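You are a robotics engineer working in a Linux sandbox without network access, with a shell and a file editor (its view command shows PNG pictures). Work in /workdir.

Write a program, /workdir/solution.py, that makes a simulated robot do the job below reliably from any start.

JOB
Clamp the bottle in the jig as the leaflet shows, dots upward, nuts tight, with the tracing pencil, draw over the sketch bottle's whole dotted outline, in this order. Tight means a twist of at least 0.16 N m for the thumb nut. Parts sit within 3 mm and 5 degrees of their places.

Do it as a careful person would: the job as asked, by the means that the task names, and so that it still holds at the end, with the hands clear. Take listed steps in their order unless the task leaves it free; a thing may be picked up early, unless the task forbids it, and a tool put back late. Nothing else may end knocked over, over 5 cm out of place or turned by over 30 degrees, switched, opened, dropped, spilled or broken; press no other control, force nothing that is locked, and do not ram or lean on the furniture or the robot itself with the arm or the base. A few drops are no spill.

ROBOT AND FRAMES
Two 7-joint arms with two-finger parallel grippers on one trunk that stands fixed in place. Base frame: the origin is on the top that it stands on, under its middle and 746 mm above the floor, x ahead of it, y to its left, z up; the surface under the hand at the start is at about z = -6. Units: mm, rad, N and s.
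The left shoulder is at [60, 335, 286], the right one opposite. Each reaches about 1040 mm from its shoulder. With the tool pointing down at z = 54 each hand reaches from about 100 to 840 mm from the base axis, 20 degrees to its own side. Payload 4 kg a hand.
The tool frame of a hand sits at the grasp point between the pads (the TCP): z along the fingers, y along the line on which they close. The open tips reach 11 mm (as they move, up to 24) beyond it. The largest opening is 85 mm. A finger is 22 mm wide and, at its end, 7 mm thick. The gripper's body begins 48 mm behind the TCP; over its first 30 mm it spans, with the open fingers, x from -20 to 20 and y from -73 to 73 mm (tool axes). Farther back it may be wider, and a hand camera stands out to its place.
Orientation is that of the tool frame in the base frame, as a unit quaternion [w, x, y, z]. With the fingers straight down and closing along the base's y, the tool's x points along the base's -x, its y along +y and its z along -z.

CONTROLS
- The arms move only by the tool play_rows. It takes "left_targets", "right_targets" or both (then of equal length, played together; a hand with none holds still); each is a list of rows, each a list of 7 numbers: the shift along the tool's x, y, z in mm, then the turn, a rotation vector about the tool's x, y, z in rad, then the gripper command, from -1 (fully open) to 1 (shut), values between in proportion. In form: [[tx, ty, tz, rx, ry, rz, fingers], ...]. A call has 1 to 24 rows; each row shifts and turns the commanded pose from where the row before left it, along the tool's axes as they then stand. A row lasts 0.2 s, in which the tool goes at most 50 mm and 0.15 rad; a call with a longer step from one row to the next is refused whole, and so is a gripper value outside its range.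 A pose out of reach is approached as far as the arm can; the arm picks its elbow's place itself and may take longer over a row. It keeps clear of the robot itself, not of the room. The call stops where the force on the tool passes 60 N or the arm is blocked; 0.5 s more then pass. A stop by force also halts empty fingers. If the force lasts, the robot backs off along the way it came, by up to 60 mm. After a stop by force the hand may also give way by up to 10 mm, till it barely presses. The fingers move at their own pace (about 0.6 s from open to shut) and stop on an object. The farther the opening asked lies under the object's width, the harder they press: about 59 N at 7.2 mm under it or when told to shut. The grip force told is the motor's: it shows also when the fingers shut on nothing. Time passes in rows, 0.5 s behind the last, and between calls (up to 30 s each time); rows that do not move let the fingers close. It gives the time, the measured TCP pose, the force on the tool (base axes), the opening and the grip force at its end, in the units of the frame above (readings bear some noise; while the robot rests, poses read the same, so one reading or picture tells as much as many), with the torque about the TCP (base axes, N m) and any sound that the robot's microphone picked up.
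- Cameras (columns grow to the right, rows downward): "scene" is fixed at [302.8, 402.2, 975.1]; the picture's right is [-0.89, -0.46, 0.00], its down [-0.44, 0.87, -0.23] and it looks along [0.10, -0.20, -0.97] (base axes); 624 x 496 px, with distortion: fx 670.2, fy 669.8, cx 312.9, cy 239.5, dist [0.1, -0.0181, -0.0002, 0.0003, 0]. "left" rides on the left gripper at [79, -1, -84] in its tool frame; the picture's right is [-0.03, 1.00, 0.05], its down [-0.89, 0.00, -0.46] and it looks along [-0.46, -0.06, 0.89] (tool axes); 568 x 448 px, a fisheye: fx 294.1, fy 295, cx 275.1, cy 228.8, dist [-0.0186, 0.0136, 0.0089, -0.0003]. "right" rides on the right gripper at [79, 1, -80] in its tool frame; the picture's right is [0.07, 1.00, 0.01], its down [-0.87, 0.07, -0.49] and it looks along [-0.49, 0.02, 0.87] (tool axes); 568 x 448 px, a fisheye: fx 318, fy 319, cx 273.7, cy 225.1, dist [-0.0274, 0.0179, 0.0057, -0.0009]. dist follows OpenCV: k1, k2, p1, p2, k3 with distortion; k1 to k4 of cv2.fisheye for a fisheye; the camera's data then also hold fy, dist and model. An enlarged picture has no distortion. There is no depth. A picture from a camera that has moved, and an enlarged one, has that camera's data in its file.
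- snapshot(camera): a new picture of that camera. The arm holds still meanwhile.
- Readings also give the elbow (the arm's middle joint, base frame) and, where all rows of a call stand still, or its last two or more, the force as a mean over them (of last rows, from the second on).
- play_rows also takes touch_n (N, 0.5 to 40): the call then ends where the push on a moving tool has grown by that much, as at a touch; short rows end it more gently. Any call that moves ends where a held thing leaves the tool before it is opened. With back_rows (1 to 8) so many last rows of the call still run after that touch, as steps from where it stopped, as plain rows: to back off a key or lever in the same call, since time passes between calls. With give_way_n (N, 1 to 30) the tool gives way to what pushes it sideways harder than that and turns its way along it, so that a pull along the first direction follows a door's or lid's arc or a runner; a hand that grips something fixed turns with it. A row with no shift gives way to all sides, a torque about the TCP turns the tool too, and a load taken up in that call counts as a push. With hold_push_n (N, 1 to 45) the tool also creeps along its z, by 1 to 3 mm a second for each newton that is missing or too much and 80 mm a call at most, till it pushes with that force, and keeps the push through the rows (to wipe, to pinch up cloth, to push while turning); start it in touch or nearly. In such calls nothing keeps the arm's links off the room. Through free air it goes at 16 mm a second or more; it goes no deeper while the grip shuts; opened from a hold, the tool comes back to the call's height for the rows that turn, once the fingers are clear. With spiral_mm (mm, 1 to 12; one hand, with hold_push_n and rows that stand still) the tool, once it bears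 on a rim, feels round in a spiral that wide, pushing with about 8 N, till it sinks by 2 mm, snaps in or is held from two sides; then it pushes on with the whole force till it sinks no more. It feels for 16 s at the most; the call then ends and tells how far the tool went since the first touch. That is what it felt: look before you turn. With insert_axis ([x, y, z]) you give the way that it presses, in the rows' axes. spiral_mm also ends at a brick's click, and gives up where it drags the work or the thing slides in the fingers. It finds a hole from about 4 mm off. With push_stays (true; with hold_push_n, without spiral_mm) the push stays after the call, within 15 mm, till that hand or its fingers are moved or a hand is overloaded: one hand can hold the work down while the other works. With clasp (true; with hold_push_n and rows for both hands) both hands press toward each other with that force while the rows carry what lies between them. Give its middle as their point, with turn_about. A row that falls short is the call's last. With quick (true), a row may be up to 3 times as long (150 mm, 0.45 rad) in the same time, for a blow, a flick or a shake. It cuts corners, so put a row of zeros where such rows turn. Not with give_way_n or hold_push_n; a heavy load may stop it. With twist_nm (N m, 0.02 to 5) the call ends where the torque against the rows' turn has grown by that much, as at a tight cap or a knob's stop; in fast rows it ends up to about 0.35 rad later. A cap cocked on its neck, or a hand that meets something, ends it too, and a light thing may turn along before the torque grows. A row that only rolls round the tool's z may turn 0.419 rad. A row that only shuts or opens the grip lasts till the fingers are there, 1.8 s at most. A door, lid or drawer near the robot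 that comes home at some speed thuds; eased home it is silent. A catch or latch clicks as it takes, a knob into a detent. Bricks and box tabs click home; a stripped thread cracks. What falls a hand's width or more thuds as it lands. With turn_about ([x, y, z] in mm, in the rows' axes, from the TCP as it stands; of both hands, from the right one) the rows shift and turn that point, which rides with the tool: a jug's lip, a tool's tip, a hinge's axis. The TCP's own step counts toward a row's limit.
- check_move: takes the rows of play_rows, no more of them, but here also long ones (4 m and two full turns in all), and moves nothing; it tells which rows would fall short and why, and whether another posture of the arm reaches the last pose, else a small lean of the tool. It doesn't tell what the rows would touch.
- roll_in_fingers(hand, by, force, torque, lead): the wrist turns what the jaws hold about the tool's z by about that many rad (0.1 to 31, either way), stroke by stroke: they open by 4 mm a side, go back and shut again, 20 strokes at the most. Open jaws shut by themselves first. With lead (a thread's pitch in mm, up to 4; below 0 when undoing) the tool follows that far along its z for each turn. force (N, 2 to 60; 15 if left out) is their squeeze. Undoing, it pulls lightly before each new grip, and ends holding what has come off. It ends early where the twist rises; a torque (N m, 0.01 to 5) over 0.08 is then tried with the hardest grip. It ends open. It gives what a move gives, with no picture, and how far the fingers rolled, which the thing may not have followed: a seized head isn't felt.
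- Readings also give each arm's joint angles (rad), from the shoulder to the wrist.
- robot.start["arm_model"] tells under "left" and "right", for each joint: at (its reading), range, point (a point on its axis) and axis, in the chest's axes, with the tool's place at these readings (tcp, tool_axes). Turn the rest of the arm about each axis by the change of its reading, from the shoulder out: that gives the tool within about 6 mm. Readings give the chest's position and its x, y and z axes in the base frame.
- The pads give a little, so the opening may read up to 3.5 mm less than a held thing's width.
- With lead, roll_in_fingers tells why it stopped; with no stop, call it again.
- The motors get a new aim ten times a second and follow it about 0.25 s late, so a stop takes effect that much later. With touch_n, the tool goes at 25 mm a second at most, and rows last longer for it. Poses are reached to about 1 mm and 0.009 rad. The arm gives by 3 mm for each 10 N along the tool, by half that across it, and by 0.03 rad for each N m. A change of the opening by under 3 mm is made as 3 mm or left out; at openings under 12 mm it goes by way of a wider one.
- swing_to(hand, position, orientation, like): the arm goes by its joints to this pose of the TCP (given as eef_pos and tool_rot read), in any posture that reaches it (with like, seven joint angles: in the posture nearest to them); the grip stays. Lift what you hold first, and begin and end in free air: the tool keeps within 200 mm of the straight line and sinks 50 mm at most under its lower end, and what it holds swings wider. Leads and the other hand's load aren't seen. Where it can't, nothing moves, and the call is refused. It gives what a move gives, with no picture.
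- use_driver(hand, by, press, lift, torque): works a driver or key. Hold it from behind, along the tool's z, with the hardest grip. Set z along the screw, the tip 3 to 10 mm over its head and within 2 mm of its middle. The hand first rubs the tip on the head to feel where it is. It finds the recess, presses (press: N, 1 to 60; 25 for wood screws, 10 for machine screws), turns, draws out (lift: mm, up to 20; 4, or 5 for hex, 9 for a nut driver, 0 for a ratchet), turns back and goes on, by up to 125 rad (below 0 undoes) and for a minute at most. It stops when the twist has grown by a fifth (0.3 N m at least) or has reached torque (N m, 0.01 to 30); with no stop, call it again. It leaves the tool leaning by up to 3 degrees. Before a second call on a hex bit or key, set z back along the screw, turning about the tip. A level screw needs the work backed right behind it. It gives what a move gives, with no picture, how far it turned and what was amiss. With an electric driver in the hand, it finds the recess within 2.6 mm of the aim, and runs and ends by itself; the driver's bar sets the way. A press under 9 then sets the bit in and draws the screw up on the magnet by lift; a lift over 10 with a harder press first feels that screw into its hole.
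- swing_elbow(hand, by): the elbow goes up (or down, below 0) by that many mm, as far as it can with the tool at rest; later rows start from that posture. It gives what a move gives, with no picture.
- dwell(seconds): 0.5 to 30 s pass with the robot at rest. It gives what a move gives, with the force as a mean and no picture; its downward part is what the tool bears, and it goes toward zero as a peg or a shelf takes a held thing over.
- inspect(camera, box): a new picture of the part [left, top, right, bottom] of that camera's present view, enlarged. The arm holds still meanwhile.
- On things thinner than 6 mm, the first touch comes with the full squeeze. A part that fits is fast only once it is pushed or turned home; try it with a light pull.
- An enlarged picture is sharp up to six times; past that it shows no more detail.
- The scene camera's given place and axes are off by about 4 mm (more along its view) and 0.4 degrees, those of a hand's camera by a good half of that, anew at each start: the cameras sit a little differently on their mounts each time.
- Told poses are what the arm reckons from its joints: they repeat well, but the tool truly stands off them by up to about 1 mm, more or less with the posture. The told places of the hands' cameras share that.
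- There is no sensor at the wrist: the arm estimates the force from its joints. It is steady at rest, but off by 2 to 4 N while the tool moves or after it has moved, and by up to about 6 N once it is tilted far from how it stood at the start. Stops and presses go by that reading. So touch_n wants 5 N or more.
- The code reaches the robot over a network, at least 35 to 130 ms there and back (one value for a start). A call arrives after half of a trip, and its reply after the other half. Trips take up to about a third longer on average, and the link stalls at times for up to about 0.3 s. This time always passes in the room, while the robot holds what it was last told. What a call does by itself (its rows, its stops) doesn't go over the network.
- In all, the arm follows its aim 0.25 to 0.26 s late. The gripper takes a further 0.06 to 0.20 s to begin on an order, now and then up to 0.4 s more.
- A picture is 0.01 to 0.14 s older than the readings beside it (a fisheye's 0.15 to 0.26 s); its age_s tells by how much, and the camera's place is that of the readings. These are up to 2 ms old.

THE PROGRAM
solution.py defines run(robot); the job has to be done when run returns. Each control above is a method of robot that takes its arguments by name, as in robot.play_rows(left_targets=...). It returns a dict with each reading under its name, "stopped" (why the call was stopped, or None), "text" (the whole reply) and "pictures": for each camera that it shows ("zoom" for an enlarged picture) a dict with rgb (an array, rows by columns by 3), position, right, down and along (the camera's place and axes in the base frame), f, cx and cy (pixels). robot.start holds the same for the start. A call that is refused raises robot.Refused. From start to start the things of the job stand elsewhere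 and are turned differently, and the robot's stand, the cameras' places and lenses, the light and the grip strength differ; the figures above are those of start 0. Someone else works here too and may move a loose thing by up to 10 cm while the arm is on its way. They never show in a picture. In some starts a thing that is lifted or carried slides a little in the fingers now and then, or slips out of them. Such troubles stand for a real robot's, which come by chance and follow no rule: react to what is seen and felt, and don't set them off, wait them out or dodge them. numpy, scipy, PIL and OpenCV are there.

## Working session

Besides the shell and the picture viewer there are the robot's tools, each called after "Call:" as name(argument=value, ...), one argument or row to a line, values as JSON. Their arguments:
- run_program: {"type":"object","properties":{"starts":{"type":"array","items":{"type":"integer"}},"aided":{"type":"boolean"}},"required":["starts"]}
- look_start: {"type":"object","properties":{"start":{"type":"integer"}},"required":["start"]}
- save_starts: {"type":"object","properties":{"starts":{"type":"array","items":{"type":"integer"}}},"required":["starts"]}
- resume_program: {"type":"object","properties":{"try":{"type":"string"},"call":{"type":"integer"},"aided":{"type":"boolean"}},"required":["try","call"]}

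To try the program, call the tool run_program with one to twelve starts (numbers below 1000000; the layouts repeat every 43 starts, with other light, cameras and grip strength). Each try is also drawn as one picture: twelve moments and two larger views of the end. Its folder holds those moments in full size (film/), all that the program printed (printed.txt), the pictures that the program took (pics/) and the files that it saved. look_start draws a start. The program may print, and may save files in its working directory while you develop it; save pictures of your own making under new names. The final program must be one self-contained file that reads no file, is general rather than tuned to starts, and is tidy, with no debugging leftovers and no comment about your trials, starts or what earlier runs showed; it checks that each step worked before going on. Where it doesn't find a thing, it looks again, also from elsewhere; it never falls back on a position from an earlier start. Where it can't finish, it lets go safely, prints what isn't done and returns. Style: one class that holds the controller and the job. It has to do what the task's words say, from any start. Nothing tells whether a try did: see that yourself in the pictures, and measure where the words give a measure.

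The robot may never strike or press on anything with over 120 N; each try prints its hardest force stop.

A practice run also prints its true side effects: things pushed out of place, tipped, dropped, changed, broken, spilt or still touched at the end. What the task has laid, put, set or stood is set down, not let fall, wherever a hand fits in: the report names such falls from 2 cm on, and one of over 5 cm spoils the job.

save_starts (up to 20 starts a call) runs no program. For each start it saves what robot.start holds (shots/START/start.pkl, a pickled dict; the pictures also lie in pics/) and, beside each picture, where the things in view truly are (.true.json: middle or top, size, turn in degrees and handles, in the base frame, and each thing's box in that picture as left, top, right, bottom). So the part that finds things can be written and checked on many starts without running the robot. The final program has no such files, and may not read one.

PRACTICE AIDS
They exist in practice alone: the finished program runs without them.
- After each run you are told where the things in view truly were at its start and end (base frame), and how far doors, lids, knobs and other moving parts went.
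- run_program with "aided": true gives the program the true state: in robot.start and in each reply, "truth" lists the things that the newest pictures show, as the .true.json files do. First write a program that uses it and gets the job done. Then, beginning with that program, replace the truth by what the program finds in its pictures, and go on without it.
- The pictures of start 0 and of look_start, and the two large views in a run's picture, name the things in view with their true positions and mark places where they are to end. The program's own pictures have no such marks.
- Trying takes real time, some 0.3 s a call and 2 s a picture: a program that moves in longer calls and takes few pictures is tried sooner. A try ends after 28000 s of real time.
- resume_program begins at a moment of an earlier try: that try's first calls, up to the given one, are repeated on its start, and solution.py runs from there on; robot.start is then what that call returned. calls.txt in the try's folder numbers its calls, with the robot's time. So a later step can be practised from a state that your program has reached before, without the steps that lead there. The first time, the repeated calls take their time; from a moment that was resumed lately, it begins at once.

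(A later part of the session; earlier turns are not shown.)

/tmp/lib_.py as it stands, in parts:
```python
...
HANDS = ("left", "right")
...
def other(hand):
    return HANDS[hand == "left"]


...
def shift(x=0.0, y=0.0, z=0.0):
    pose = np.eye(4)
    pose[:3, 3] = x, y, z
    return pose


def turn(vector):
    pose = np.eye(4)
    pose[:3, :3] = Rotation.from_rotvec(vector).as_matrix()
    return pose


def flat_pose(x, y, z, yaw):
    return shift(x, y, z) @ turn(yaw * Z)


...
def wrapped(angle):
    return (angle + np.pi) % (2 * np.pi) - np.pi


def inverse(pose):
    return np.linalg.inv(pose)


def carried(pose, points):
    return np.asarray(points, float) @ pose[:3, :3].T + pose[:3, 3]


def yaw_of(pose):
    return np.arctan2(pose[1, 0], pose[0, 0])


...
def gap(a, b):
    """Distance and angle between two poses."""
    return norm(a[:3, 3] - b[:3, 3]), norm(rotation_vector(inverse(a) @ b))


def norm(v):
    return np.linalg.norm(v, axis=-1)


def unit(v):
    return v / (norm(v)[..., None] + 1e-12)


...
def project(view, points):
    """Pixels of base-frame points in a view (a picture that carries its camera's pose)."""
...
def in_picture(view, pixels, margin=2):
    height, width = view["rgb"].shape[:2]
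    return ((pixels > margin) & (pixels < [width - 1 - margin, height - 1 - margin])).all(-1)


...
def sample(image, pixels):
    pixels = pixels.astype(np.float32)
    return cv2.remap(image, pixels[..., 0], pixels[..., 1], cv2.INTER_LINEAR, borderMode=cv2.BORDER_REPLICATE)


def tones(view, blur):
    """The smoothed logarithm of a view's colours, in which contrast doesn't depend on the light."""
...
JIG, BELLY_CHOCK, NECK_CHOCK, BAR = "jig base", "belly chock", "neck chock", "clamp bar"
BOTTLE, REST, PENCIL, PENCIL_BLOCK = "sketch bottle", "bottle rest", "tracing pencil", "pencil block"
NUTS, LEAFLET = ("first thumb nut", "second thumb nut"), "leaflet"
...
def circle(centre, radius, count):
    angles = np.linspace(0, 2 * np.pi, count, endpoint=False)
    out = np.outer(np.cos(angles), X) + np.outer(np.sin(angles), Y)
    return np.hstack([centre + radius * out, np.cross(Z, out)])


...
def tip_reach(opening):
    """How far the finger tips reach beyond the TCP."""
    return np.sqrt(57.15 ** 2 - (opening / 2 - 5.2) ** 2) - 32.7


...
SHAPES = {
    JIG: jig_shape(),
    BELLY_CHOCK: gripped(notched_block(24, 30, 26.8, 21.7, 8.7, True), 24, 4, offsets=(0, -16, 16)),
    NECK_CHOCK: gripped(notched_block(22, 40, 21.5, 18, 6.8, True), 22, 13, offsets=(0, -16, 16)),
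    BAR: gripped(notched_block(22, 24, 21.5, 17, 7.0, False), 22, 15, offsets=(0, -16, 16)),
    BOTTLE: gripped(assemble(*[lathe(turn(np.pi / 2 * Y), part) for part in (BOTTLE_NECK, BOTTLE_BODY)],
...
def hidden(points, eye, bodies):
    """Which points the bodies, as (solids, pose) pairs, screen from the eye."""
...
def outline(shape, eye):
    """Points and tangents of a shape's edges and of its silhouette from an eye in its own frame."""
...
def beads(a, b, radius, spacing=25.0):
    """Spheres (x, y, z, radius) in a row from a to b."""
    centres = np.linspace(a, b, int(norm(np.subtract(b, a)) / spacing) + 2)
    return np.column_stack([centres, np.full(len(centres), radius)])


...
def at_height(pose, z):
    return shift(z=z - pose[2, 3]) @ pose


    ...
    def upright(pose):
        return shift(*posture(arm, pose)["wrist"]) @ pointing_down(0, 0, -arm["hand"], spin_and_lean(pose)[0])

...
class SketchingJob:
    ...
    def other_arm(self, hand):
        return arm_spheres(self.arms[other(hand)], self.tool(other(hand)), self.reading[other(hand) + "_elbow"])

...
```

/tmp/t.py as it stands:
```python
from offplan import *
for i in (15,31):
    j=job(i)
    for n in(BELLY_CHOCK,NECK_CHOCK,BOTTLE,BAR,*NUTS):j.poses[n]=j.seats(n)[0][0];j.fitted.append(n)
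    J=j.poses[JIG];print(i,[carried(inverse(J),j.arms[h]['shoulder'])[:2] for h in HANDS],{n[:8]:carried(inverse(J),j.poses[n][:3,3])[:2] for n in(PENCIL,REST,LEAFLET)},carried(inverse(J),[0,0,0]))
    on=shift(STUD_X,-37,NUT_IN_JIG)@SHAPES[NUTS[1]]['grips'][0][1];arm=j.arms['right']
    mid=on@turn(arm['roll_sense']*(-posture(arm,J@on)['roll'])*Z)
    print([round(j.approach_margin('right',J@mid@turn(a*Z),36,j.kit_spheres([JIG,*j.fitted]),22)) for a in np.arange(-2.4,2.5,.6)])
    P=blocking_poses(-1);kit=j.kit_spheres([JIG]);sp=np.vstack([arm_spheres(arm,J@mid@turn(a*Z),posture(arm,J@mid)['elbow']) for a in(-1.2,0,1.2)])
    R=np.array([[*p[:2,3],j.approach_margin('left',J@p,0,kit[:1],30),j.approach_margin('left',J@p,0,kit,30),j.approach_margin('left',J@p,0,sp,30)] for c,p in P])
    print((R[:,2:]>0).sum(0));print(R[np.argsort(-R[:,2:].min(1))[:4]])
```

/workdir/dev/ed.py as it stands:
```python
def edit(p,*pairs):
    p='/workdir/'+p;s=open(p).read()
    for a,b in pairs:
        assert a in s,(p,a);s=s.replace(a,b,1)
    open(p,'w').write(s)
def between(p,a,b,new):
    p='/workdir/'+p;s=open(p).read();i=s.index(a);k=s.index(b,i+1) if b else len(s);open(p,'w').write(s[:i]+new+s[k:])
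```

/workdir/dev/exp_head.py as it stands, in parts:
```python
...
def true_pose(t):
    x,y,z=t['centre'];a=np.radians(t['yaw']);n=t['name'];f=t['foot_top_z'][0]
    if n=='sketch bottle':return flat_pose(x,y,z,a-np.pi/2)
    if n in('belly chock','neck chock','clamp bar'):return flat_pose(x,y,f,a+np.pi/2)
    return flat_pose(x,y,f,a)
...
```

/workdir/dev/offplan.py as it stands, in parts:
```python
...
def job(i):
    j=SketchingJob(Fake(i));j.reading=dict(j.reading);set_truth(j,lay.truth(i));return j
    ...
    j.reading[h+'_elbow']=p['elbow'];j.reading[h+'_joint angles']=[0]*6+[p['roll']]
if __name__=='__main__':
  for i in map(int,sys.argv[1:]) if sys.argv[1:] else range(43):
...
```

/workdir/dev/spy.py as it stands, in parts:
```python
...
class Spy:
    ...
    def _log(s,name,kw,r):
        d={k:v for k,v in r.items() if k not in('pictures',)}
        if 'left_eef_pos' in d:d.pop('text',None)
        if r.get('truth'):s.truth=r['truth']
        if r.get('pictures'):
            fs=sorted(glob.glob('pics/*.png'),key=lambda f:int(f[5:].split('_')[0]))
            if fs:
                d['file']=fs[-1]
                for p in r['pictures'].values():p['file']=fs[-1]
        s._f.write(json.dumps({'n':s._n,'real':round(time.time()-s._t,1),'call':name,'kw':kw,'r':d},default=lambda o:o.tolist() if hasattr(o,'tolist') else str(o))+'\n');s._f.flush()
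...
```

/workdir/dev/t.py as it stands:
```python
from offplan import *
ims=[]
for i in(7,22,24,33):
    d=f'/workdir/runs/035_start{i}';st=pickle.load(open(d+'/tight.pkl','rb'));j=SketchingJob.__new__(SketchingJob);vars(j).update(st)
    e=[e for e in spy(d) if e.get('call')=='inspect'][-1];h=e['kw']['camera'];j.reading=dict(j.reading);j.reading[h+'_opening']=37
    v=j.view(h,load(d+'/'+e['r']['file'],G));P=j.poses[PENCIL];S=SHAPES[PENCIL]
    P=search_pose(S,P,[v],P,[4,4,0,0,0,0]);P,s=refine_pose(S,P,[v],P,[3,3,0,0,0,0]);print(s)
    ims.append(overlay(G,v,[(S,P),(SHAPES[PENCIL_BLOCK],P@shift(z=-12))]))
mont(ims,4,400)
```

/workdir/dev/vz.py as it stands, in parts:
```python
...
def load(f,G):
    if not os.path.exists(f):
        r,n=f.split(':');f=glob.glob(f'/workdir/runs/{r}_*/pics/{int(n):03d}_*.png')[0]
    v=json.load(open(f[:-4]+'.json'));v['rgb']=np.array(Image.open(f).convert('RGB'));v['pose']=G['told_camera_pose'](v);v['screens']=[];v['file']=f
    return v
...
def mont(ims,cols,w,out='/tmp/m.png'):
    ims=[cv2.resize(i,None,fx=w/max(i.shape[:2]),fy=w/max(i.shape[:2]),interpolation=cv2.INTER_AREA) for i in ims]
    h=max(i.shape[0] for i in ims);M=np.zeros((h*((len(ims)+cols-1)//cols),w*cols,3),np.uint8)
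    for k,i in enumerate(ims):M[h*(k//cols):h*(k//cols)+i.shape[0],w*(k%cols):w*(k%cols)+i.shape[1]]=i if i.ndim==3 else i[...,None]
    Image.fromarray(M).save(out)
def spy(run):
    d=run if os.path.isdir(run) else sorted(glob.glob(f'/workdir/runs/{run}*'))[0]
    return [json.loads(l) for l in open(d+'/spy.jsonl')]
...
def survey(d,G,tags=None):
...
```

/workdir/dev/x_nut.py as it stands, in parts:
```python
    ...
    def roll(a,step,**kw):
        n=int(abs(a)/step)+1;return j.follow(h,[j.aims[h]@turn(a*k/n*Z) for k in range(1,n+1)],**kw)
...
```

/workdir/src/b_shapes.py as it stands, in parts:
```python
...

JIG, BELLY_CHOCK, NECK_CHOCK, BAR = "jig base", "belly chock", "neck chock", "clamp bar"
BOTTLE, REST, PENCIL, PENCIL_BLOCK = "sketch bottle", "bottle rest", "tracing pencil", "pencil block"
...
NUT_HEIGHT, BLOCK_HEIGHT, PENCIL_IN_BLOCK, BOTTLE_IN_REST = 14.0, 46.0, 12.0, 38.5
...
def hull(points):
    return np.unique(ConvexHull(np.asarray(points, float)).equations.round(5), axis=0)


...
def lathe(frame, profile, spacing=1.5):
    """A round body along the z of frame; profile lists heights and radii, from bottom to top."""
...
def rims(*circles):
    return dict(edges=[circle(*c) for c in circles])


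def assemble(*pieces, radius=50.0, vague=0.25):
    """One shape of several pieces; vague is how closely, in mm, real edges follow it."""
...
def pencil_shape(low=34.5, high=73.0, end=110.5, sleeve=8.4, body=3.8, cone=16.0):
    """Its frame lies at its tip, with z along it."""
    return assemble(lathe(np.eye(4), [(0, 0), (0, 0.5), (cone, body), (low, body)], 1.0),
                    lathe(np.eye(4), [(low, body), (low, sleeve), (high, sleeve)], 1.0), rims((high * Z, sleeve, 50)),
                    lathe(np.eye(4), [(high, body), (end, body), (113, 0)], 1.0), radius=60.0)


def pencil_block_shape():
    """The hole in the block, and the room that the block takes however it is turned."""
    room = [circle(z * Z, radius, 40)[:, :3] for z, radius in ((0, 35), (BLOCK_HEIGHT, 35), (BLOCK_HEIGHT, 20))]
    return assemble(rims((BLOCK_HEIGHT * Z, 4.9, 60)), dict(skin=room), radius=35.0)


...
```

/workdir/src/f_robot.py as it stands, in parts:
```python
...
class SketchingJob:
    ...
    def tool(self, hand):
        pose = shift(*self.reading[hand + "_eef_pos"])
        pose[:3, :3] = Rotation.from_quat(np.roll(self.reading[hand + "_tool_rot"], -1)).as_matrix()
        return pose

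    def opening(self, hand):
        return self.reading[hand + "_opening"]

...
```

View /tmp/m.png

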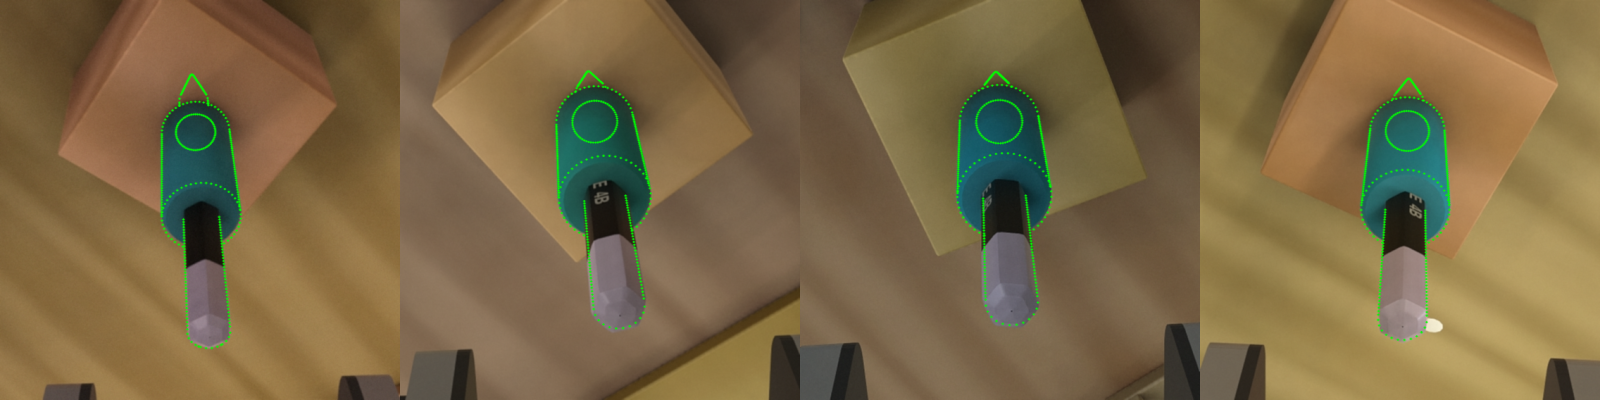

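```bash
cd /workdir/dev && export OMP_NUM_THREADS=1; python3 - <<'E'
from ed import *
edit('src/b_shapes.py',("""lathe(np.eye(4), [(low, body), (low, sleeve), (high, sleeve)], 1.0), rims((high * Z, sleeve, 50)),
                    lathe(np.eye(4), [(high, body), (end, body), (113, 0)], 1.0), radius=60.0)""","""lathe(np.eye(4), [(low, body), (low, sleeve), (high, sleeve), (high, body)], 1.0),
                    lathe(np.eye(4), [(high, body), (end, body), (113, 0)], 1.0), radius=60.0, vague=0.4)"""),
("""    return assemble(rims((BLOCK_HEIGHT * Z, 4.9, 60)), dict(skin=room), radius=35.0)""","""    core = hull(np.vstack(room[:2]) * [0.7, 0.7, 1])
    return assemble(rims((BLOCK_HEIGHT * Z, 4.9, 60)), dict(skin=room, solids=[core]), radius=35.0)"""))
E
sed -i 's/P=search_pose.*/o=j.bodies(PENCIL);P=search_pose(S,P,[v],P,[4,4,0,0,0,0],o);Q=P;P,s=refine_pose(S,P,[v],P,[3,3,0,0,0,0],o);print(s,(inverse(Q)@P)[:3,3]);P,s=refine_pose(S,P,[v],P,[3,3,1,.015,.015,0],o);print("  ",s,(inverse(Q)@P)[:3,3],P[:3,2])/' t.py; python3 t.py; python3 - <<'E'
from vz import *
mont([np.array(Image.open(f'/workdir/shots/{i}/pics/000_scene.png').convert('RGB')) for i in(0,1,3,4,6,8,9,12,13,14,16,17,18,21,26,29,31,36,41,130)],5,320)
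E
```

```text
0.8259611753614127 [-0.73 -0.17  0.  ]
   0.8261935062296947 [-0.88 -0.17 -0.02] [0. 0. 1.]
0.9486018966993004 [0.07 0.06 0.  ]
   0.871604542667543 [-0.13  0.05  0.4 ] [-0.    0.01  1.  ]
0.7487652533287841 [ 0.65 -0.11 -0.  ]
   0.9708441707173059 [ 0.01 -0.23  0.42] [-0.    0.01  1.  ]
0.7763354651482165 [ 0.03 -0.03  0.  ]
   0.9379071710158889 [0.68 0.15 0.23] [-0.    0.01  1.  ]
```

View /tmp/m.png

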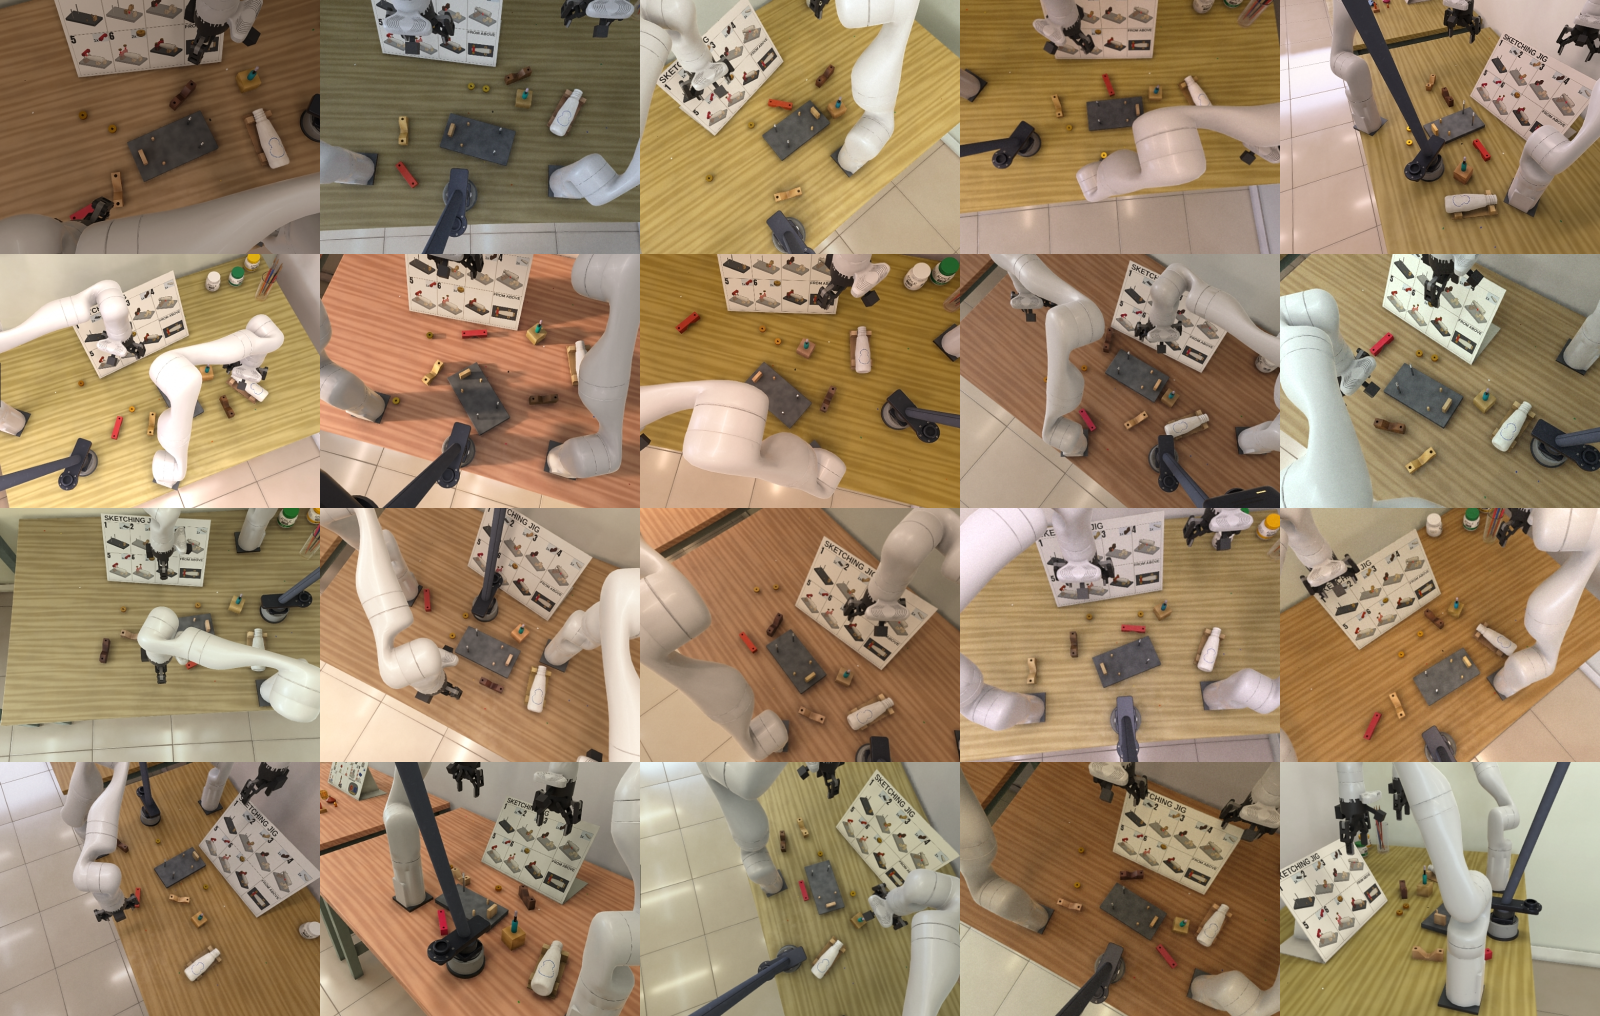

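```bash
cd /workdir/dev && export OMP_NUM_THREADS=1; cat > t.py <<'E'
from offplan import *
ims=[];R=[]
for i in list(range(43)):
    T=[t for t in json.load(open(f'/workdir/shots/{i}/pics/000_scene.true.json'))['things'] if 'leaflet' in t['name']]
    if not T:continue
    t=T[0];P=true_pose(t)@shift(0,-t['size'][1]/2);w,d,h=t['size'];v=load(f'/workdir/shots/{i}/pics/000_scene.png',G)
    R.append((w,d,h))
    u,s=np.meshgrid(np.linspace(-.55,.55,440),np.linspace(1.05,-.05,330));z=s*h
    p=project(v,carried(P,np.stack([u*w,z/np.tan(1.1),z],-1)));im=sample(v['rgb'].astype(np.float32),p);im[~in_picture(v,p)]=np.nan
    ims.append(im/np.nanpercentile(im[20:-20,20:-20],85,axis=(0,1))*220)
R=np.array(R);print(R[:12],(R[:,2]/R[:,0]).round(2))
med=np.nanmedian(ims,0)
mont([np.nan_to_num(m).clip(0,255).astype(np.uint8) for m in [med]+ims[1:12]],4,400)
E
python3 t.py 2>&1 | tail -16
```

```text
[[429. 197. 271.]
 [405. 186. 256.]
 [395. 181. 250.]
 [405. 186. 256.]
 [407. 187. 257.]
 [405. 186. 256.]
 [427. 196. 270.]
 [452. 207. 286.]
 [441. 202. 278.]
 [415. 190. 262.]
 [397. 182. 251.]
 [429. 197. 271.]] [0.63 0.63 0.63 0.63 0.63 0.63 0.63 0.63 0.63 0.63 0.63 0.63 0.63 0.63 0.63 0.63 0.63 0.63 0.63 0.63 0.63 0.63 0.63 0.63 0.63 0.63 0.63 0.63 0.63 0.63 0.63 0.63 0.63 0.63 0.63 0.63 0.63 0.63 0.63
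 0.63 0.63]
```

View /tmp/m.png

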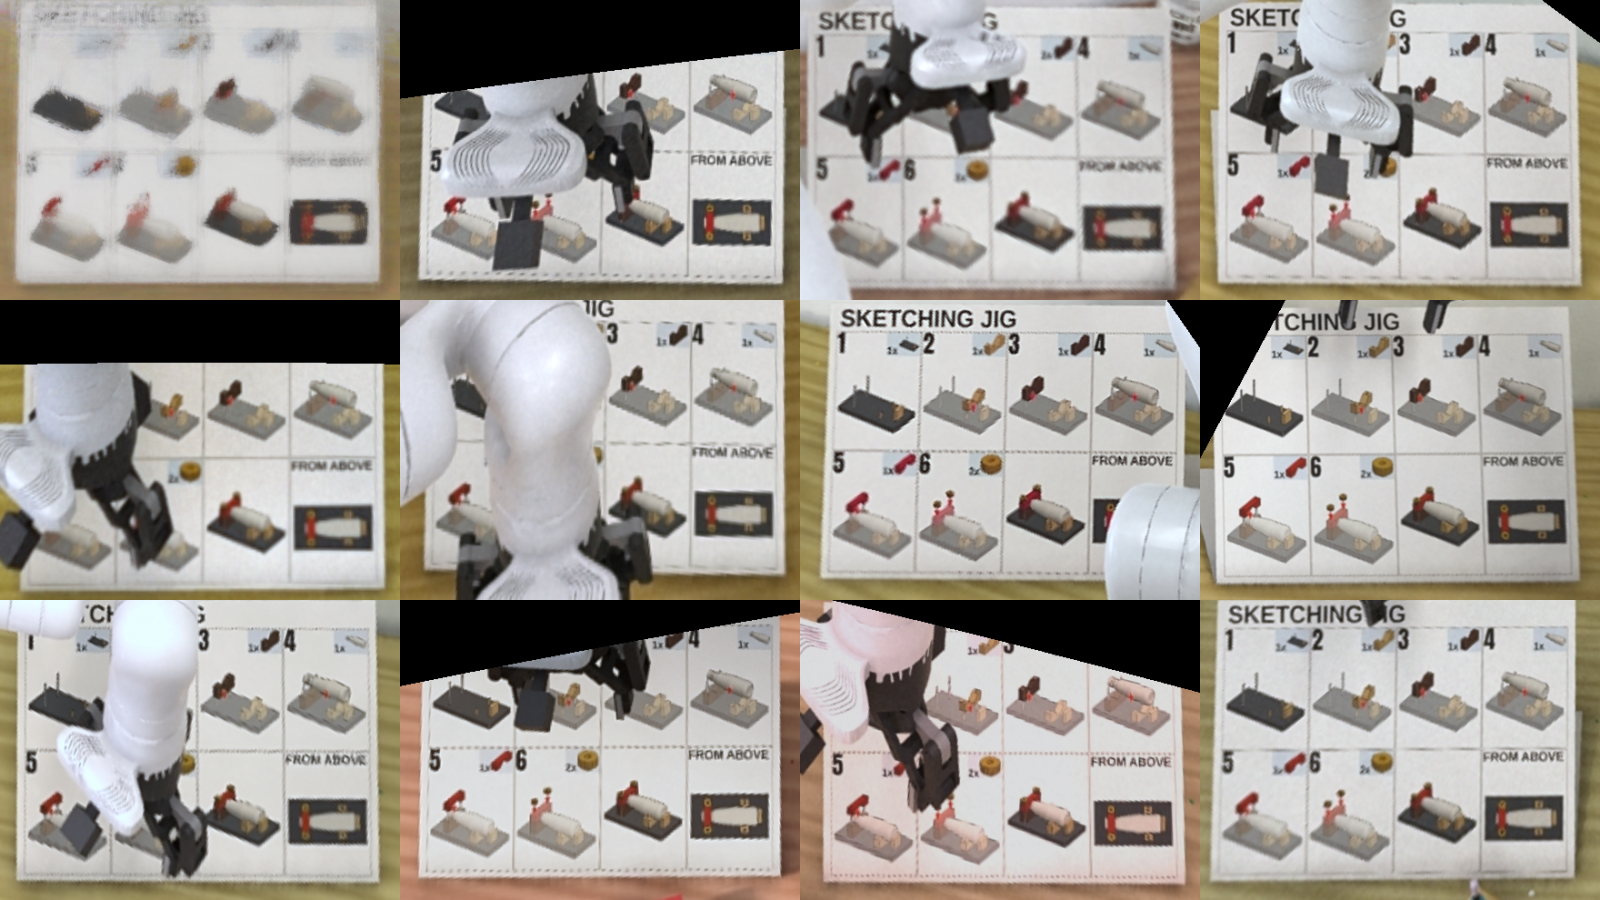

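```bash
cd /workdir/dev && export OMP_NUM_THREADS=1; cat > ../src/d0_spot.py <<'E'


# ---------------------------------------------------------------- spotting things on the table
# Pictures are laid onto level planes at several heights. A pattern is a set of points, each of which
# counts one channel of the plane at its height; it is slid over a square of the table.

def in_sight(view, points):
    """Which points lie in a view, unscreened by the robot, and their pixels."""
    pixels = project(view, points)
    return in_picture(view, pixels) & (sample(view["clear"], pixels) > 0), pixels


def clear_pixels(view, spheres):
    """The part of a picture in which neither the spheres nor the camera's own hand show."""
    eye, clear = view["pose"][:3, 3], cv2.erode((view["rgb"].max(-1) > 0).astype(np.uint8), np.ones((5, 5)))
    corners = unit(np.array(list(itertools.product((-1, 0, 1), repeat=3)), float))
    for sphere in spheres[unit(spheres[:, :3] - eye) @ view["pose"][:3, 2] > 0.1 + spheres[:, 3] / norm(spheres[:, :3] - eye)]:
        cv2.fillConvexPoly(clear, cv2.convexHull(project(view, sphere[:3] + sphere[3] * corners).astype(np.int32)), 0)
    return clear


def slide(patterns, channels, middle, reach, step, count):
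    """The best few places of the patterns within reach of a middle, as scores and poses.

    A pattern is a pose, its points there and their channels' numbers; channels gives these for a plane's points.
    """
    size = 2 * int(reach / step) + 1
    border = int(max(np.abs(points[:, :2]).max() for _, points, _ in patterns) / step) + 2
    line = step * np.arange(-border - size // 2, border + size // 2 + 1)
    plane = np.stack(np.meshgrid(line, line, 0, indexing="ij"), -1)[:, :, 0] + middle
    layer = lru_cache(maxsize=None)(lambda height: channels(plane + height * step * Z))
    best, winner = np.full((size, size), -np.inf, np.float32), np.zeros((size, size), int)
    for index, (_, points, numbers) in enumerate(patterns):
        cells = (points / step).round().astype(int) + [border, border, 0]
        score = np.zeros((size, size), np.float32)
        for (x, y, height), number in zip(cells.tolist(), numbers):
            score += layer(height)[number, x:x + size, y:y + size]
        score /= len(cells)
        winner[score > best] = index
        best = np.maximum(best, score)
    peaks = np.argwhere(best == ndimage.maximum_filter(best, 13))
    peaks = peaks[np.argsort(-best[tuple(peaks.T)])[:count]]
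    return [(float(best[x, y]), shift(*plane[x + border, y + border]) @ patterns[winner[x, y]][0]) for x, y in peaks]


def leaflet_patterns():
    """Points on a leaflet of each size and turn: dark ones on its drawings and before its foot, and blank ones."""
    columns, gaps = np.array([-0.36, -0.123, 0.114, 0.351]), (-0.48, -0.243, -0.005, 0.233, 0.475)
    across = [u + offset for u in columns for offset in (-0.05, 0, 0.05)]
    dark = [(u, s) for u in across for s in (0.63, 0.17 if u < 0 else 0.235, -0.05)]
    blank = [(u, s) for u in gaps for s in (0.2, 0.35, 0.66, 0.78)] + [(u, s) for u in columns for s in (0.52, 0.8)]
    blank += [(u, 0.04) for u in np.linspace(-0.45, 0.45, 8)]
    points = np.array([(u, 0.32 * s, 0.632 * s) if s > 0 else (u, s, 0) for u, s in dark + blank])
    return [(turn(yaw * Z), carried(turn(yaw * Z), width * points), [0] * len(dark) + [1] * len(blank))
            for width in (400, 423, 446) for yaw in np.arange(120) * np.pi / 60]


def spot_leaflet(views, table):
    """The score and pose of what looks most like the leaflet in the views."""
    def channels(points):
        total, weight = 0, 1e-6
        for view in views:
            seen, pixels = in_sight(view, points)
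            blue = sample(tones(view, 2.0), pixels)[..., 2]
            darkness = ((ndimage.maximum_filter(blue * seen, 11) - blue) / 0.4).clip(0, 1)
            total, weight = total + seen * (2 * darkness - 1), weight + seen
        return np.float32([total / weight, -total / weight])

    return slide(leaflet_patterns(), channels, (150, 0, table), 750, 8.0, 30)
E
cat > t_leaf.py <<'E'
from offplan import *
from multiprocessing import Pool
def robot_spheres(j,camera):
    S=[j.trunk]+[j.other_arm(other(h)) for h in HANDS if h!=camera]
    if camera in HANDS:
        o=j.opening(camera)/2;F=np.vstack([beads((0,s*(o+5),tip_reach(2*o)-10),(0,s*(o+14),-45),14,8) for s in(-1,1)]+[beads((0,-58,-58),(0,58,-58),26,10)])
        S.append(np.column_stack([carried(j.tool(camera),F[:,:3]),F[:,3]]))
    return np.vstack(S)
def one(i):
    j=job(i);vs=[j.view(c,j.robot.start['pictures'][c]) for c in CAMS]
    for v in vs:v['clear']=clear_pixels(v,robot_spheres(j,v['camera']))
    t=time.time();c=spot_leaflet(vs,-6);s,P=c[0];Q=j.poses.get(LEAFLET,P);D=inverse(Q)@P
    far=[s for s,p in c if gap(p,Q)[0]>40 or gap(p,Q)[1]>.2][0]
    return f'{i}: {s:.2f}/{far:.2f} {D[0,3]:.0f},{D[1,3]:.0f},{np.degrees(yaw_of(D)):.0f}',np.hstack([cv2.resize(v['rgb']//(2-v['clear'][...,None]),(400,320)) for v in vs])
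CAMS=sys.argv[1].split(',')
with Pool(2) as p:R=p.map(one,list(range(45))+[49,60,75,87,92,130])
print(' | '.join(r[0] for r in R));mont([R[i][1] for i in(5,17)],1,1200)
E
time python3 t_leaf.py scene; python3 t_leaf.py scene,left,right
```

```text
0: 0.63/0.63 -96,22,2 | 1: 0.50/0.50 90,14,0 | 2: 0.54/0.54 88,1,2 | 3: 0.64/0.58 -0,7,2 | 4: 0.66/0.66 93,6,2 | 5: 0.51/0.51 102,24,5 | 6: 0.66/0.66 -112,24,-5 | 7: 0.79/0.67 -8,12,2 | 8: 0.56/0.56 106,21,4 | 9: 0.63/0.57 -2,18,2 | 10: 0.65/0.65 4,4,-1 | 11: 0.79/0.75 -7,15,3 | 12: 0.67/0.63 -3,-7,2 | 13: 0.43/0.41 4,12,3 | 14: 0.66/0.62 -9,-1,-0 | 15: 0.54/0.52 -0,1,1 | 16: 0.59/0.51 2,12,2 | 17: 0.61/0.59 0,0,-0 | 18: 0.58/0.55 -4,22,2 | 19: 0.67/0.67 83,16,2 | 20: 0.69/0.60 -4,19,2 | 21: 0.54/0.53 -3,4,-0 | 22: 0.59/0.59 103,21,9 | 23: 0.56/0.50 -5,7,0 | 24: 0.57/0.57 85,23,1 | 25: 0.79/0.68 -5,10,4 | 26: 0.79/0.69 3,9,1 | 27: 0.63/0.58 -4,6,4 | 28: 0.56/0.56 -6,6,-1 | 29: 0.79/0.66 -14,5,2 | 30: 0.80/0.70 -6,17,3 | 31: 0.71/0.61 7,-21,1 | 32: 0.61/0.60 10,19,4 | 33: 0.70/0.68 -11,5,2 | 34: 0.49/0.49 200,-1,-5 | 35: 0.60/0.55 2,9,1 | 36: 0.72/0.68 -15,14,0 | 37: 0.36/0.36 -109,-70,148 | 38: 0.68/0.68 93,8,4 | 39: 0.59/0.53 -13,16,-1 | 40: 0.68/0.64 -9,-5,2 | 41: 0.79/0.74 2,7,2 | 42: 0.80/0.70 -1,8,3 | 43: 0.51/0.50 -7,11,-1 | 44: 0.77/0.71 11,1,3 | 49: 0.72/0.70 -1,25,1 | 60: 0.63/0.59 -0,0,-0 | 75: 0.77/0.68 0,-4,1 | 87: 0.80/0.72 2,9,0 | 92: 0.75/0.72 -13,12,1 | 130: 0.79/0.61 -13,0,3
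0: 0.72/0.64 4,13,2 | 1: 0.74/0.73 -6,9,0 | 2: 0.66/0.59 -2,-0,-1 | 3: 0.77/0.67 -0,7,2 | 4: 0.71/0.65 2,-1,-1 | 5: 0.59/0.57 -9,9,2 | 6: 0.54/0.52 -13,12,1 | 7: 0.73/0.63 -9,4,-1 | 8: 0.69/0.63 4,13,1 | 9: 0.76/0.64 -3,10,2 | 10: 0.73/0.64 -7,5,-1 | 11: 0.64/0.58 -12,9,0 | 12: 0.66/0.63 -13,5,-1 | 13: 0.71/0.60 -7,14,-0 | 14: 0.63/0.60 -10,7,-0 | 15: 0.73/0.61 -0,1,1 | 16: 0.79/0.74 2,12,2 | 17: 0.61/0.59 0,0,-0 | 18: 0.78/0.69 1,15,2 | 19: 0.70/0.63 -3,14,2 | 20: 0.72/0.60 3,10,2 | 21: 0.77/0.66 -3,4,-0 | 22: 0.76/0.70 1,10,-0 | 23: 0.78/0.69 -5,7,0 | 24: 0.70/0.70 1,11,4 | 25: 0.78/0.67 -5,10,1 | 26: 0.77/0.63 3,9,1 | 27: 0.71/0.67 -10,1,1 | 28: 0.77/0.67 -6,6,-1 | 29: 0.70/0.55 -6,4,2 | 30: 0.76/0.66 -1,12,-0 | 31: 0.61/0.52 -1,-6,-2 | 32: 0.69/0.58 -6,12,1 | 33: 0.70/0.65 -5,11,2 | 34: 0.62/0.59 -0,3,1 | 35: 0.72/0.58 2,9,4 | 36: 0.77/0.66 -7,12,0 | 37: 0.65/0.57 -6,6,-2 | 38: 0.72/0.63 -9,11,1 | 39: 0.66/0.60 5,14,2 | 40: 0.73/0.64 -4,0,2 | 41: 0.73/0.66 2,7,2 | 42: 0.73/0.67 -1,8,0 | 43: 0.67/0.61 6,2,2 | 44: 0.75/0.68 -6,9,0 | 49: 0.62/0.60 5,11,1 | 60: 0.63/0.59 -0,0,-0 | 75: 0.74/0.64 1,4,1 | 87: 0.74/0.65 -6,9,0 | 92: 0.75/0.68 -2,8,1 | 130: 0.73/0.63 -6,9,0
real	0m9.587s
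user	0m16.366s
sys	0m0.413s
```

View /tmp/m.png

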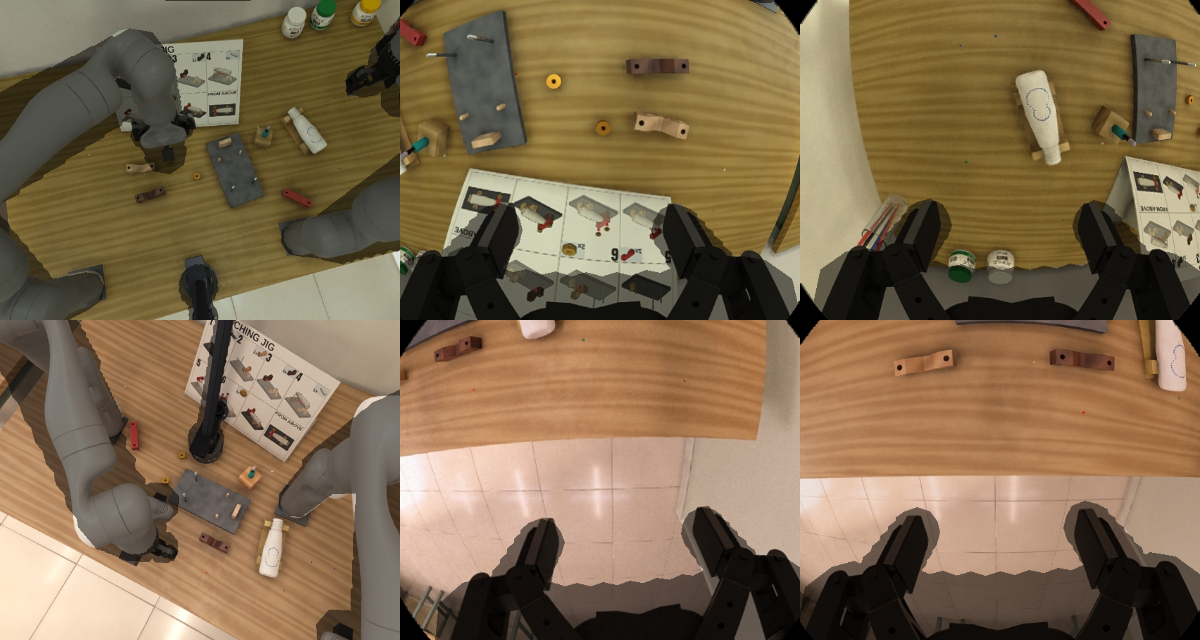

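```bash
cd /workdir/dev && export OMP_NUM_THREADS=1; python3 - <<'E'
from ed import *
edit('src/d0_spot.py',("""0.235, -0.05)]
""","""0.235, -0.035)]
    dark += [(side * u, s) for side in (-1, 1) for u in (0.54, 0.58) for s in (0.01, 0.05, 0.1)]
"""))
s='''

def edge_channels(views, step):
    """For the points of a plane: how clear an edge the first view that shows each has there, in eight directions."""
    def channels(points):
        image, known = np.zeros(points.shape, np.float32), np.zeros(points.shape[:2], bool)
        for view in views:
            seen, pixels = in_sight(view, points)
            if (seen > known).any():
                per_step = np.median(norm(np.gradient(pixels[::8], axis=1)))
                np.copyto(image, sample(tones(view, 0.5 * per_step), pixels), where=(seen > known)[..., None])
                known |= seen
        dx, dy = [cv2.Sobel(image, -1, *order, scale=0.25) for order in ((0, 1), (1, 0))]
        xx, xy, yy = [cv2.transform(a * b, np.ones((1, 3))) for a, b in ((dx, dx), (dx, dy), (dy, dy))]
        across = [np.sqrt(np.abs(s * s * xx - 2 * s * c * xy + c * c * yy)) for c, s in circle(0 * Z, 1, 16)[:8, :2].tolist()]
        contrast = (np.array(across) - np.roll(across, 4, 0)).clip(0) * cv2.erode(known.astype(np.uint8), None)
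        clarity = contrast ** 2 / (contrast ** 2 + 0.07 ** 2)
        return np.array([cv2.addWeighted(part, 0.4, cv2.dilate(part, None), 0.6, 0) - 0.7 * cv2.blur(part, (15, 15))
                         for part in clarity])

    return channels


def edge_patterns(shape, stances, eye, step, count=70):
    """The edges that a shape shows to an eye, for each of its stances and turns about the upright."""
    patterns = []
    for stance, symmetry in stances:
        turns = int(2 * np.pi / symmetry * norm(carried(stance, shape["skin"])[:, :2]).max() / (2.5 * step)) + 1
        for yaw in np.arange(turns) * 2 * np.pi / symmetry / turns:
            pose = turn(yaw * Z) @ stance
            points, tangents = outline(shape, carried(inverse(pose), eye))
            some = np.linspace(0, len(points) - 1, 2 * count).astype(int)
            points, tangents = carried(pose, points[some]), tangents[some] @ pose[:3, :3].T
            flat = tangents - (eye - points) * (tangents[:, 2] / (eye - points)[:, 2])[:, None]
            shown = ~hidden(points, eye, [(shape["solids"], pose)]) & (norm(flat) > 0.3)
            numbers = (np.arctan2(flat[:, 1], flat[:, 0]) * 8 / np.pi).round().astype(int) % 8
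            patterns.append((pose, points[shown], numbers[shown]))
    return patterns
'''
open('../src/d0_spot.py','a').write(s)
E
python3 t_leaf.py scene,left,right | sed 's/[0-9]*: //g'; python3 t_leaf.py scene | tr '|' '\n' | grep -E ' -?[0-9]{2,3},' | awk -F'[ ,]' '{if($4>30||$4<-30)printf "%s",$0}'; cat x_survey.py
```

```text
0.74/0.49 4,13,2 | 0.76/0.59 -6,9,0 | 0.71/0.51 -2,-0,-1 | 0.80/0.55 -0,7,2 | 0.75/0.54 2,-1,-1 | 0.61/0.57 -1,10,2 | 0.50/0.47 -2,8,-2 | 0.77/0.61 -9,4,-1 | 0.73/0.51 -2,8,-2 | 0.77/0.57 -3,10,2 | 0.77/0.52 -7,5,-1 | 0.67/0.54 -1,9,3 | 0.70/0.53 3,-2,-1 | 0.72/0.50 4,12,-0 | 0.68/0.51 -10,7,-0 | 0.77/0.57 -0,1,1 | 0.82/0.60 2,12,2 | 0.68/0.52 0,0,-0 | 0.80/0.57 1,15,2 | 0.69/0.50 -10,9,-1 | 0.73/0.51 3,10,2 | 0.79/0.53 -3,4,-0 | 0.80/0.58 1,10,-0 | 0.79/0.65 3,8,0 | 0.73/0.56 -5,5,4 | 0.77/0.59 -5,10,1 | 0.80/0.54 3,9,1 | 0.75/0.55 -10,1,1 | 0.80/0.55 -6,6,-1 | 0.72/0.50 -6,4,2 | 0.78/0.53 -1,12,-0 | 0.67/0.42 -1,-6,1 | 0.72/0.46 2,12,1 | 0.65/0.53 6,10,2 | 0.67/0.49 -0,3,1 | 0.72/0.46 -4,5,1 | 0.79/0.55 -1,3,0 | 0.69/0.46 -6,6,-2 | 0.70/0.51 -4,5,1 | 0.71/0.46 5,14,2 | 0.77/0.53 -4,0,2 | 0.76/0.66 2,7,-1 | 0.76/0.53 -1,8,0 | 0.72/0.40 6,2,2 | 0.78/0.59 -6,9,0 | 0.64/0.54 8,3,1 | 0.68/0.53 -0,0,-0 | 0.77/0.52 1,4,1 | 0.77/0.58 -6,9,0 | 0.73/0.54 -2,8,1 | 0.76/0.52 -6,9,0
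 5: 0.49/0.49 207,23,2 def run(robot):
    robot=Spy(robot);j=SketchingJob(robot);N=robot.note;out=[]
    def keep(tag,v):
        if v is not None:out.append((tag,{k:x for k,x in v.items() if k not in('rgb','screens')}))
    def go(h,G):
        path=sweep(j.arms[h],j.aims[h],G,j.joints(h)[6])
        if not j.reaches(h,path):N('unreach',h,G[:3,3]);return False
        s=j.follow(h,path);p=posture(j.arms[h],j.tool(h))
        N(h,s,len(path),G[:3,3],'q',np.array(j.joints(h)),'roll %.2f bend %.2f'%(p['roll'],p['bend']),(p['elbow']-j.reading[h+'_elbow']).round())
        j.raise_elbow(h);return True
    def spot(h,az,r,yaw):
        s=1 if h=='left' else -1;a=j.arms[h];x,y,_=a['shoulder']
        c=[pointing_down(x+r*np.cos(az),y+s*r*np.sin(az),390,s*yaw+d) for d in(0,.2,-.2,.4,-.4,.6,-.6)]
        return next(T for T in c if abs(posture(a,T)['roll'])<2.75)
    for h in HANDS:
        for v in j.calibrate(h):keep('pads',v)
        T=j.aims[h].copy();T[2,3]=390;j.move(h,T,45)
    for h in HANDS:
        x,y,_=j.arms[h]['shoulder'];d=unit(j.aims[h][:2,3]-[x,y])*290
        T=j.aims[h].copy();T[:2,3]=d+[x,y];j.move(h,T,45)
    snap=lambda c:j.view(c,robot.snapshot(camera=c)['pictures'][c])
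    for h in HANDS:go(h,spot(h,0,290,0))
    keep('scene',snap('scene'))
    for x in(60,340,620):
        for y in(-400,0,400):keep('scene',j.enlarge('scene',[(x+a,y+b,0) for a in(-180,180) for b in(-240,240)]))
    for az,r,yaw in((0,290,0),(-1.,290,0),(-.4,290,np.pi)):
        for h in HANDS:
            if go(h,spot(h,az,r,yaw)):
                keep('hand',snap(h))
                if az==-1:go(h,spot(h,0,290,0))
    pickle.dump(out,open('views.pkl','wb'))
```

```bash
cd /workdir/dev && export OMP_NUM_THREADS=1; cat >> ../src/d0_spot.py <<'E'


def spot(shape, stances, views, middle, reach):
    """Scores and poses, the best first, of what looks like a shape within reach of a middle, in views from one eye."""
    eye, step = views[0]["pose"][:3, 3], 3.0 if shape["radius"] > 80 else 1.5
    tiles = int(reach / (0.22 * (eye[2] - middle[2]))) + 1
    found = []
    for offset in itertools.product(reach * ((2 * np.arange(tiles) + 1) / tiles - 1), repeat=2):
        centre = np.add(middle, [*offset, 0])
        probes = centre + reach / tiles * np.stack(np.meshgrid(*[np.linspace(-1, 1, 7)] * 2, 0), -1)[:, :, 0]
        useful = [view for view in views if in_sight(view, probes)[0].any()]
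        if useful and unit(eye - centre)[2] > 0.45:
            patterns = edge_patterns(shape, stances, eye - centre, step)
            found += slide(patterns, edge_channels(useful, step), centre, reach / tiles + step, step, 4)
    return sorted(found, key=lambda option: -option[0])
E
cat > t_spot.py <<'E'
from offplan import *
from multiprocessing import Pool
def robot_spheres(j,camera):
    S=[j.trunk]+[j.other_arm(other(h)) for h in HANDS if h!=camera]
    if camera in HANDS:
        o=j.opening(camera)/2;F=np.vstack([beads((0,s*(o+5),tip_reach(2*o)-10),(0,s*(o+14),-45),14,8) for s in(-1,1)]+[beads((0,-58,-64),(0,58,-64),24,10)])
        S.append(np.column_stack([carried(j.tool(camera),F[:,:3]),F[:,3]]))
    return np.vstack(S)
def sets(d):
    i=int(d.split('start')[1]);j=job(i);R={};last=None;z=None
    for e in spy(d):
        r=e.get('r',{})
        if 'left_eef_pos' in r:last=r
        if 'file' in r:R[r['file']]=last
        for t in r.get('truth') or []:
            if t['name']=='jig base':z=t['foot_top_z'][0]
    j.table=z
    for n in j.poses:j.poses[n]=at_height(j.poses[n],z+{BOTTLE:38.5,REST:38.5,PENCIL:12}.get(n,0))
    vs=survey(d,G,('scene','hand'))
    for v in vs:j.reading=R[v['file']];v['clear']=clear_pixels(v,robot_spheres(j,v['camera']))
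    S=[v for v in vs if v['tag']=='scene']
    return j,S,[v for v in vs if v['tag']=='hand']
ST={JIG:[(np.eye(4),1)],BELLY_CHOCK:[(np.eye(4),2)],NECK_CHOCK:[(np.eye(4),2)],BAR:[(np.eye(4),2)],BOTTLE:[(shift(z=38.5),1)],PENCIL:[(shift(z=12),99)],NUTS[0]:[(np.eye(4),99)],NUTS[1]:[(np.eye(4),99)]}
def one(d):
    j,S,H=sets(d);S=S[:1] if MODE=='raw' else S[1:];out=d[-6:];t=time.time()
    L=j.poses.get(LEAFLET,flat_pose(-100,0,0,np.pi/2));mid=carried(L,(10,-300,0));mid[2]=-6
    for n,st in ST.items():
        if n not in j.poses:out+='       ?      ';continue
        P=j.poses[n];pts=carried(P,SHAPES[n]['skin'])[None];vis=np.any([in_sight(v,pts)[0] for v in S],0).mean()
        if vis<.8:out+='      --      ';continue
        c=spot(SHAPES[n],st,S,mid,540);ok=lambda Q,P=P:gap(P,Q)[0]<26 and(st[0][1]>2 or abs(wrapped(st[0][1]*(yaw_of(P)-yaw_of(Q))))<.2)
        k=([k for k,(s,Q) in enumerate(c) if ok(Q)]+[-1])[0];f=[s for s,Q in c if all(gap(Q,j.poses[m])[0]>26 for m in([n] if n not in NUTS else NUTS) if m in j.poses)][0]
        out+=' %2d %.2f/%.2f '%(k,c[k][0],f)
    return out+'%.0fs'%(time.time()-t)
if __name__=='__main__':
    MODE=sys.argv[1];print(list(ST))
    with Pool(2) as p:
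        for r in p.imap(one,sorted(glob.glob('/workdir/runs/01[123]_*'))[::int(sys.argv[2])]):print(r.replace('0.','.'))
E
time python3 t_spot.py tiles 2
```

```text
['jig base', 'belly chock', 'neck chock', 'clamp bar', 'sketch bottle', 'tracing pencil', 'first thumb nut', 'second thumb nut']
tart16  0 .53/.41   0 .61/.53   0 .65/.54       --            --        0 .55/.49   0 .70/.65   1 .69/.65 17s
start0      --        0 .61/.53       --        0 .63/.60       --            --            --            --      11s
art130      --        0 .59/.45   0 .44/.44       --            --       -1 .03/.38   0 .72/.50   1 .71/.50 22s
tart17  0 .65/.41   0 .61/.59   0 .67/.53   0 .67/.62       --        0 .71/.61   0 .73/.62   1 .72/.62 36s
start2  0 .67/.39       --            --        0 .68/.45   0 .71/.59   0 .55/.52       --            --      26s
start4      --        1 .57/.57   0 .68/.52       --        0 .65/.53       --            --            --      18s
start7  0 .56/.37   0 .51/.50       --        0 .67/.44       --        0 .54/.42   0 .70/.56   1 .69/.56 36s
tart11  0 .62/.40       --            --        0 .67/.51   0 .71/.54   0 .58/.52   0 .58/.56       --      24s
tart15  0 .64/.47   0 .61/.58   0 .65/.55   0 .67/.63   0 .68/.55   2 .54/.62   0 .73/.62   1 .72/.62 39s
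tart24  0 .69/.41   0 .61/.48       --        0 .63/.57       --        3 .52/.60   1 .70/.65   0 .74/.65 28s
start3  0 .68/.40   0 .66/.49   0 .59/.59   1 .65/.65       --        0 .66/.61   1 .69/.65   0 .72/.65 43s
tart33  0 .66/.41   0 .56/.51   0 .64/.52   0 .67/.54       --        0 .52/.47       --        0 .68/.57 37s
tart38  0 .63/.38   0 .60/.55   0 .72/.47   0 .72/.51   0 .67/.57   0 .51/.42   1 .72/.67   0 .73/.67 42s
real	3m30.721s
user	6m13.978s
sys	0m7.925s
```

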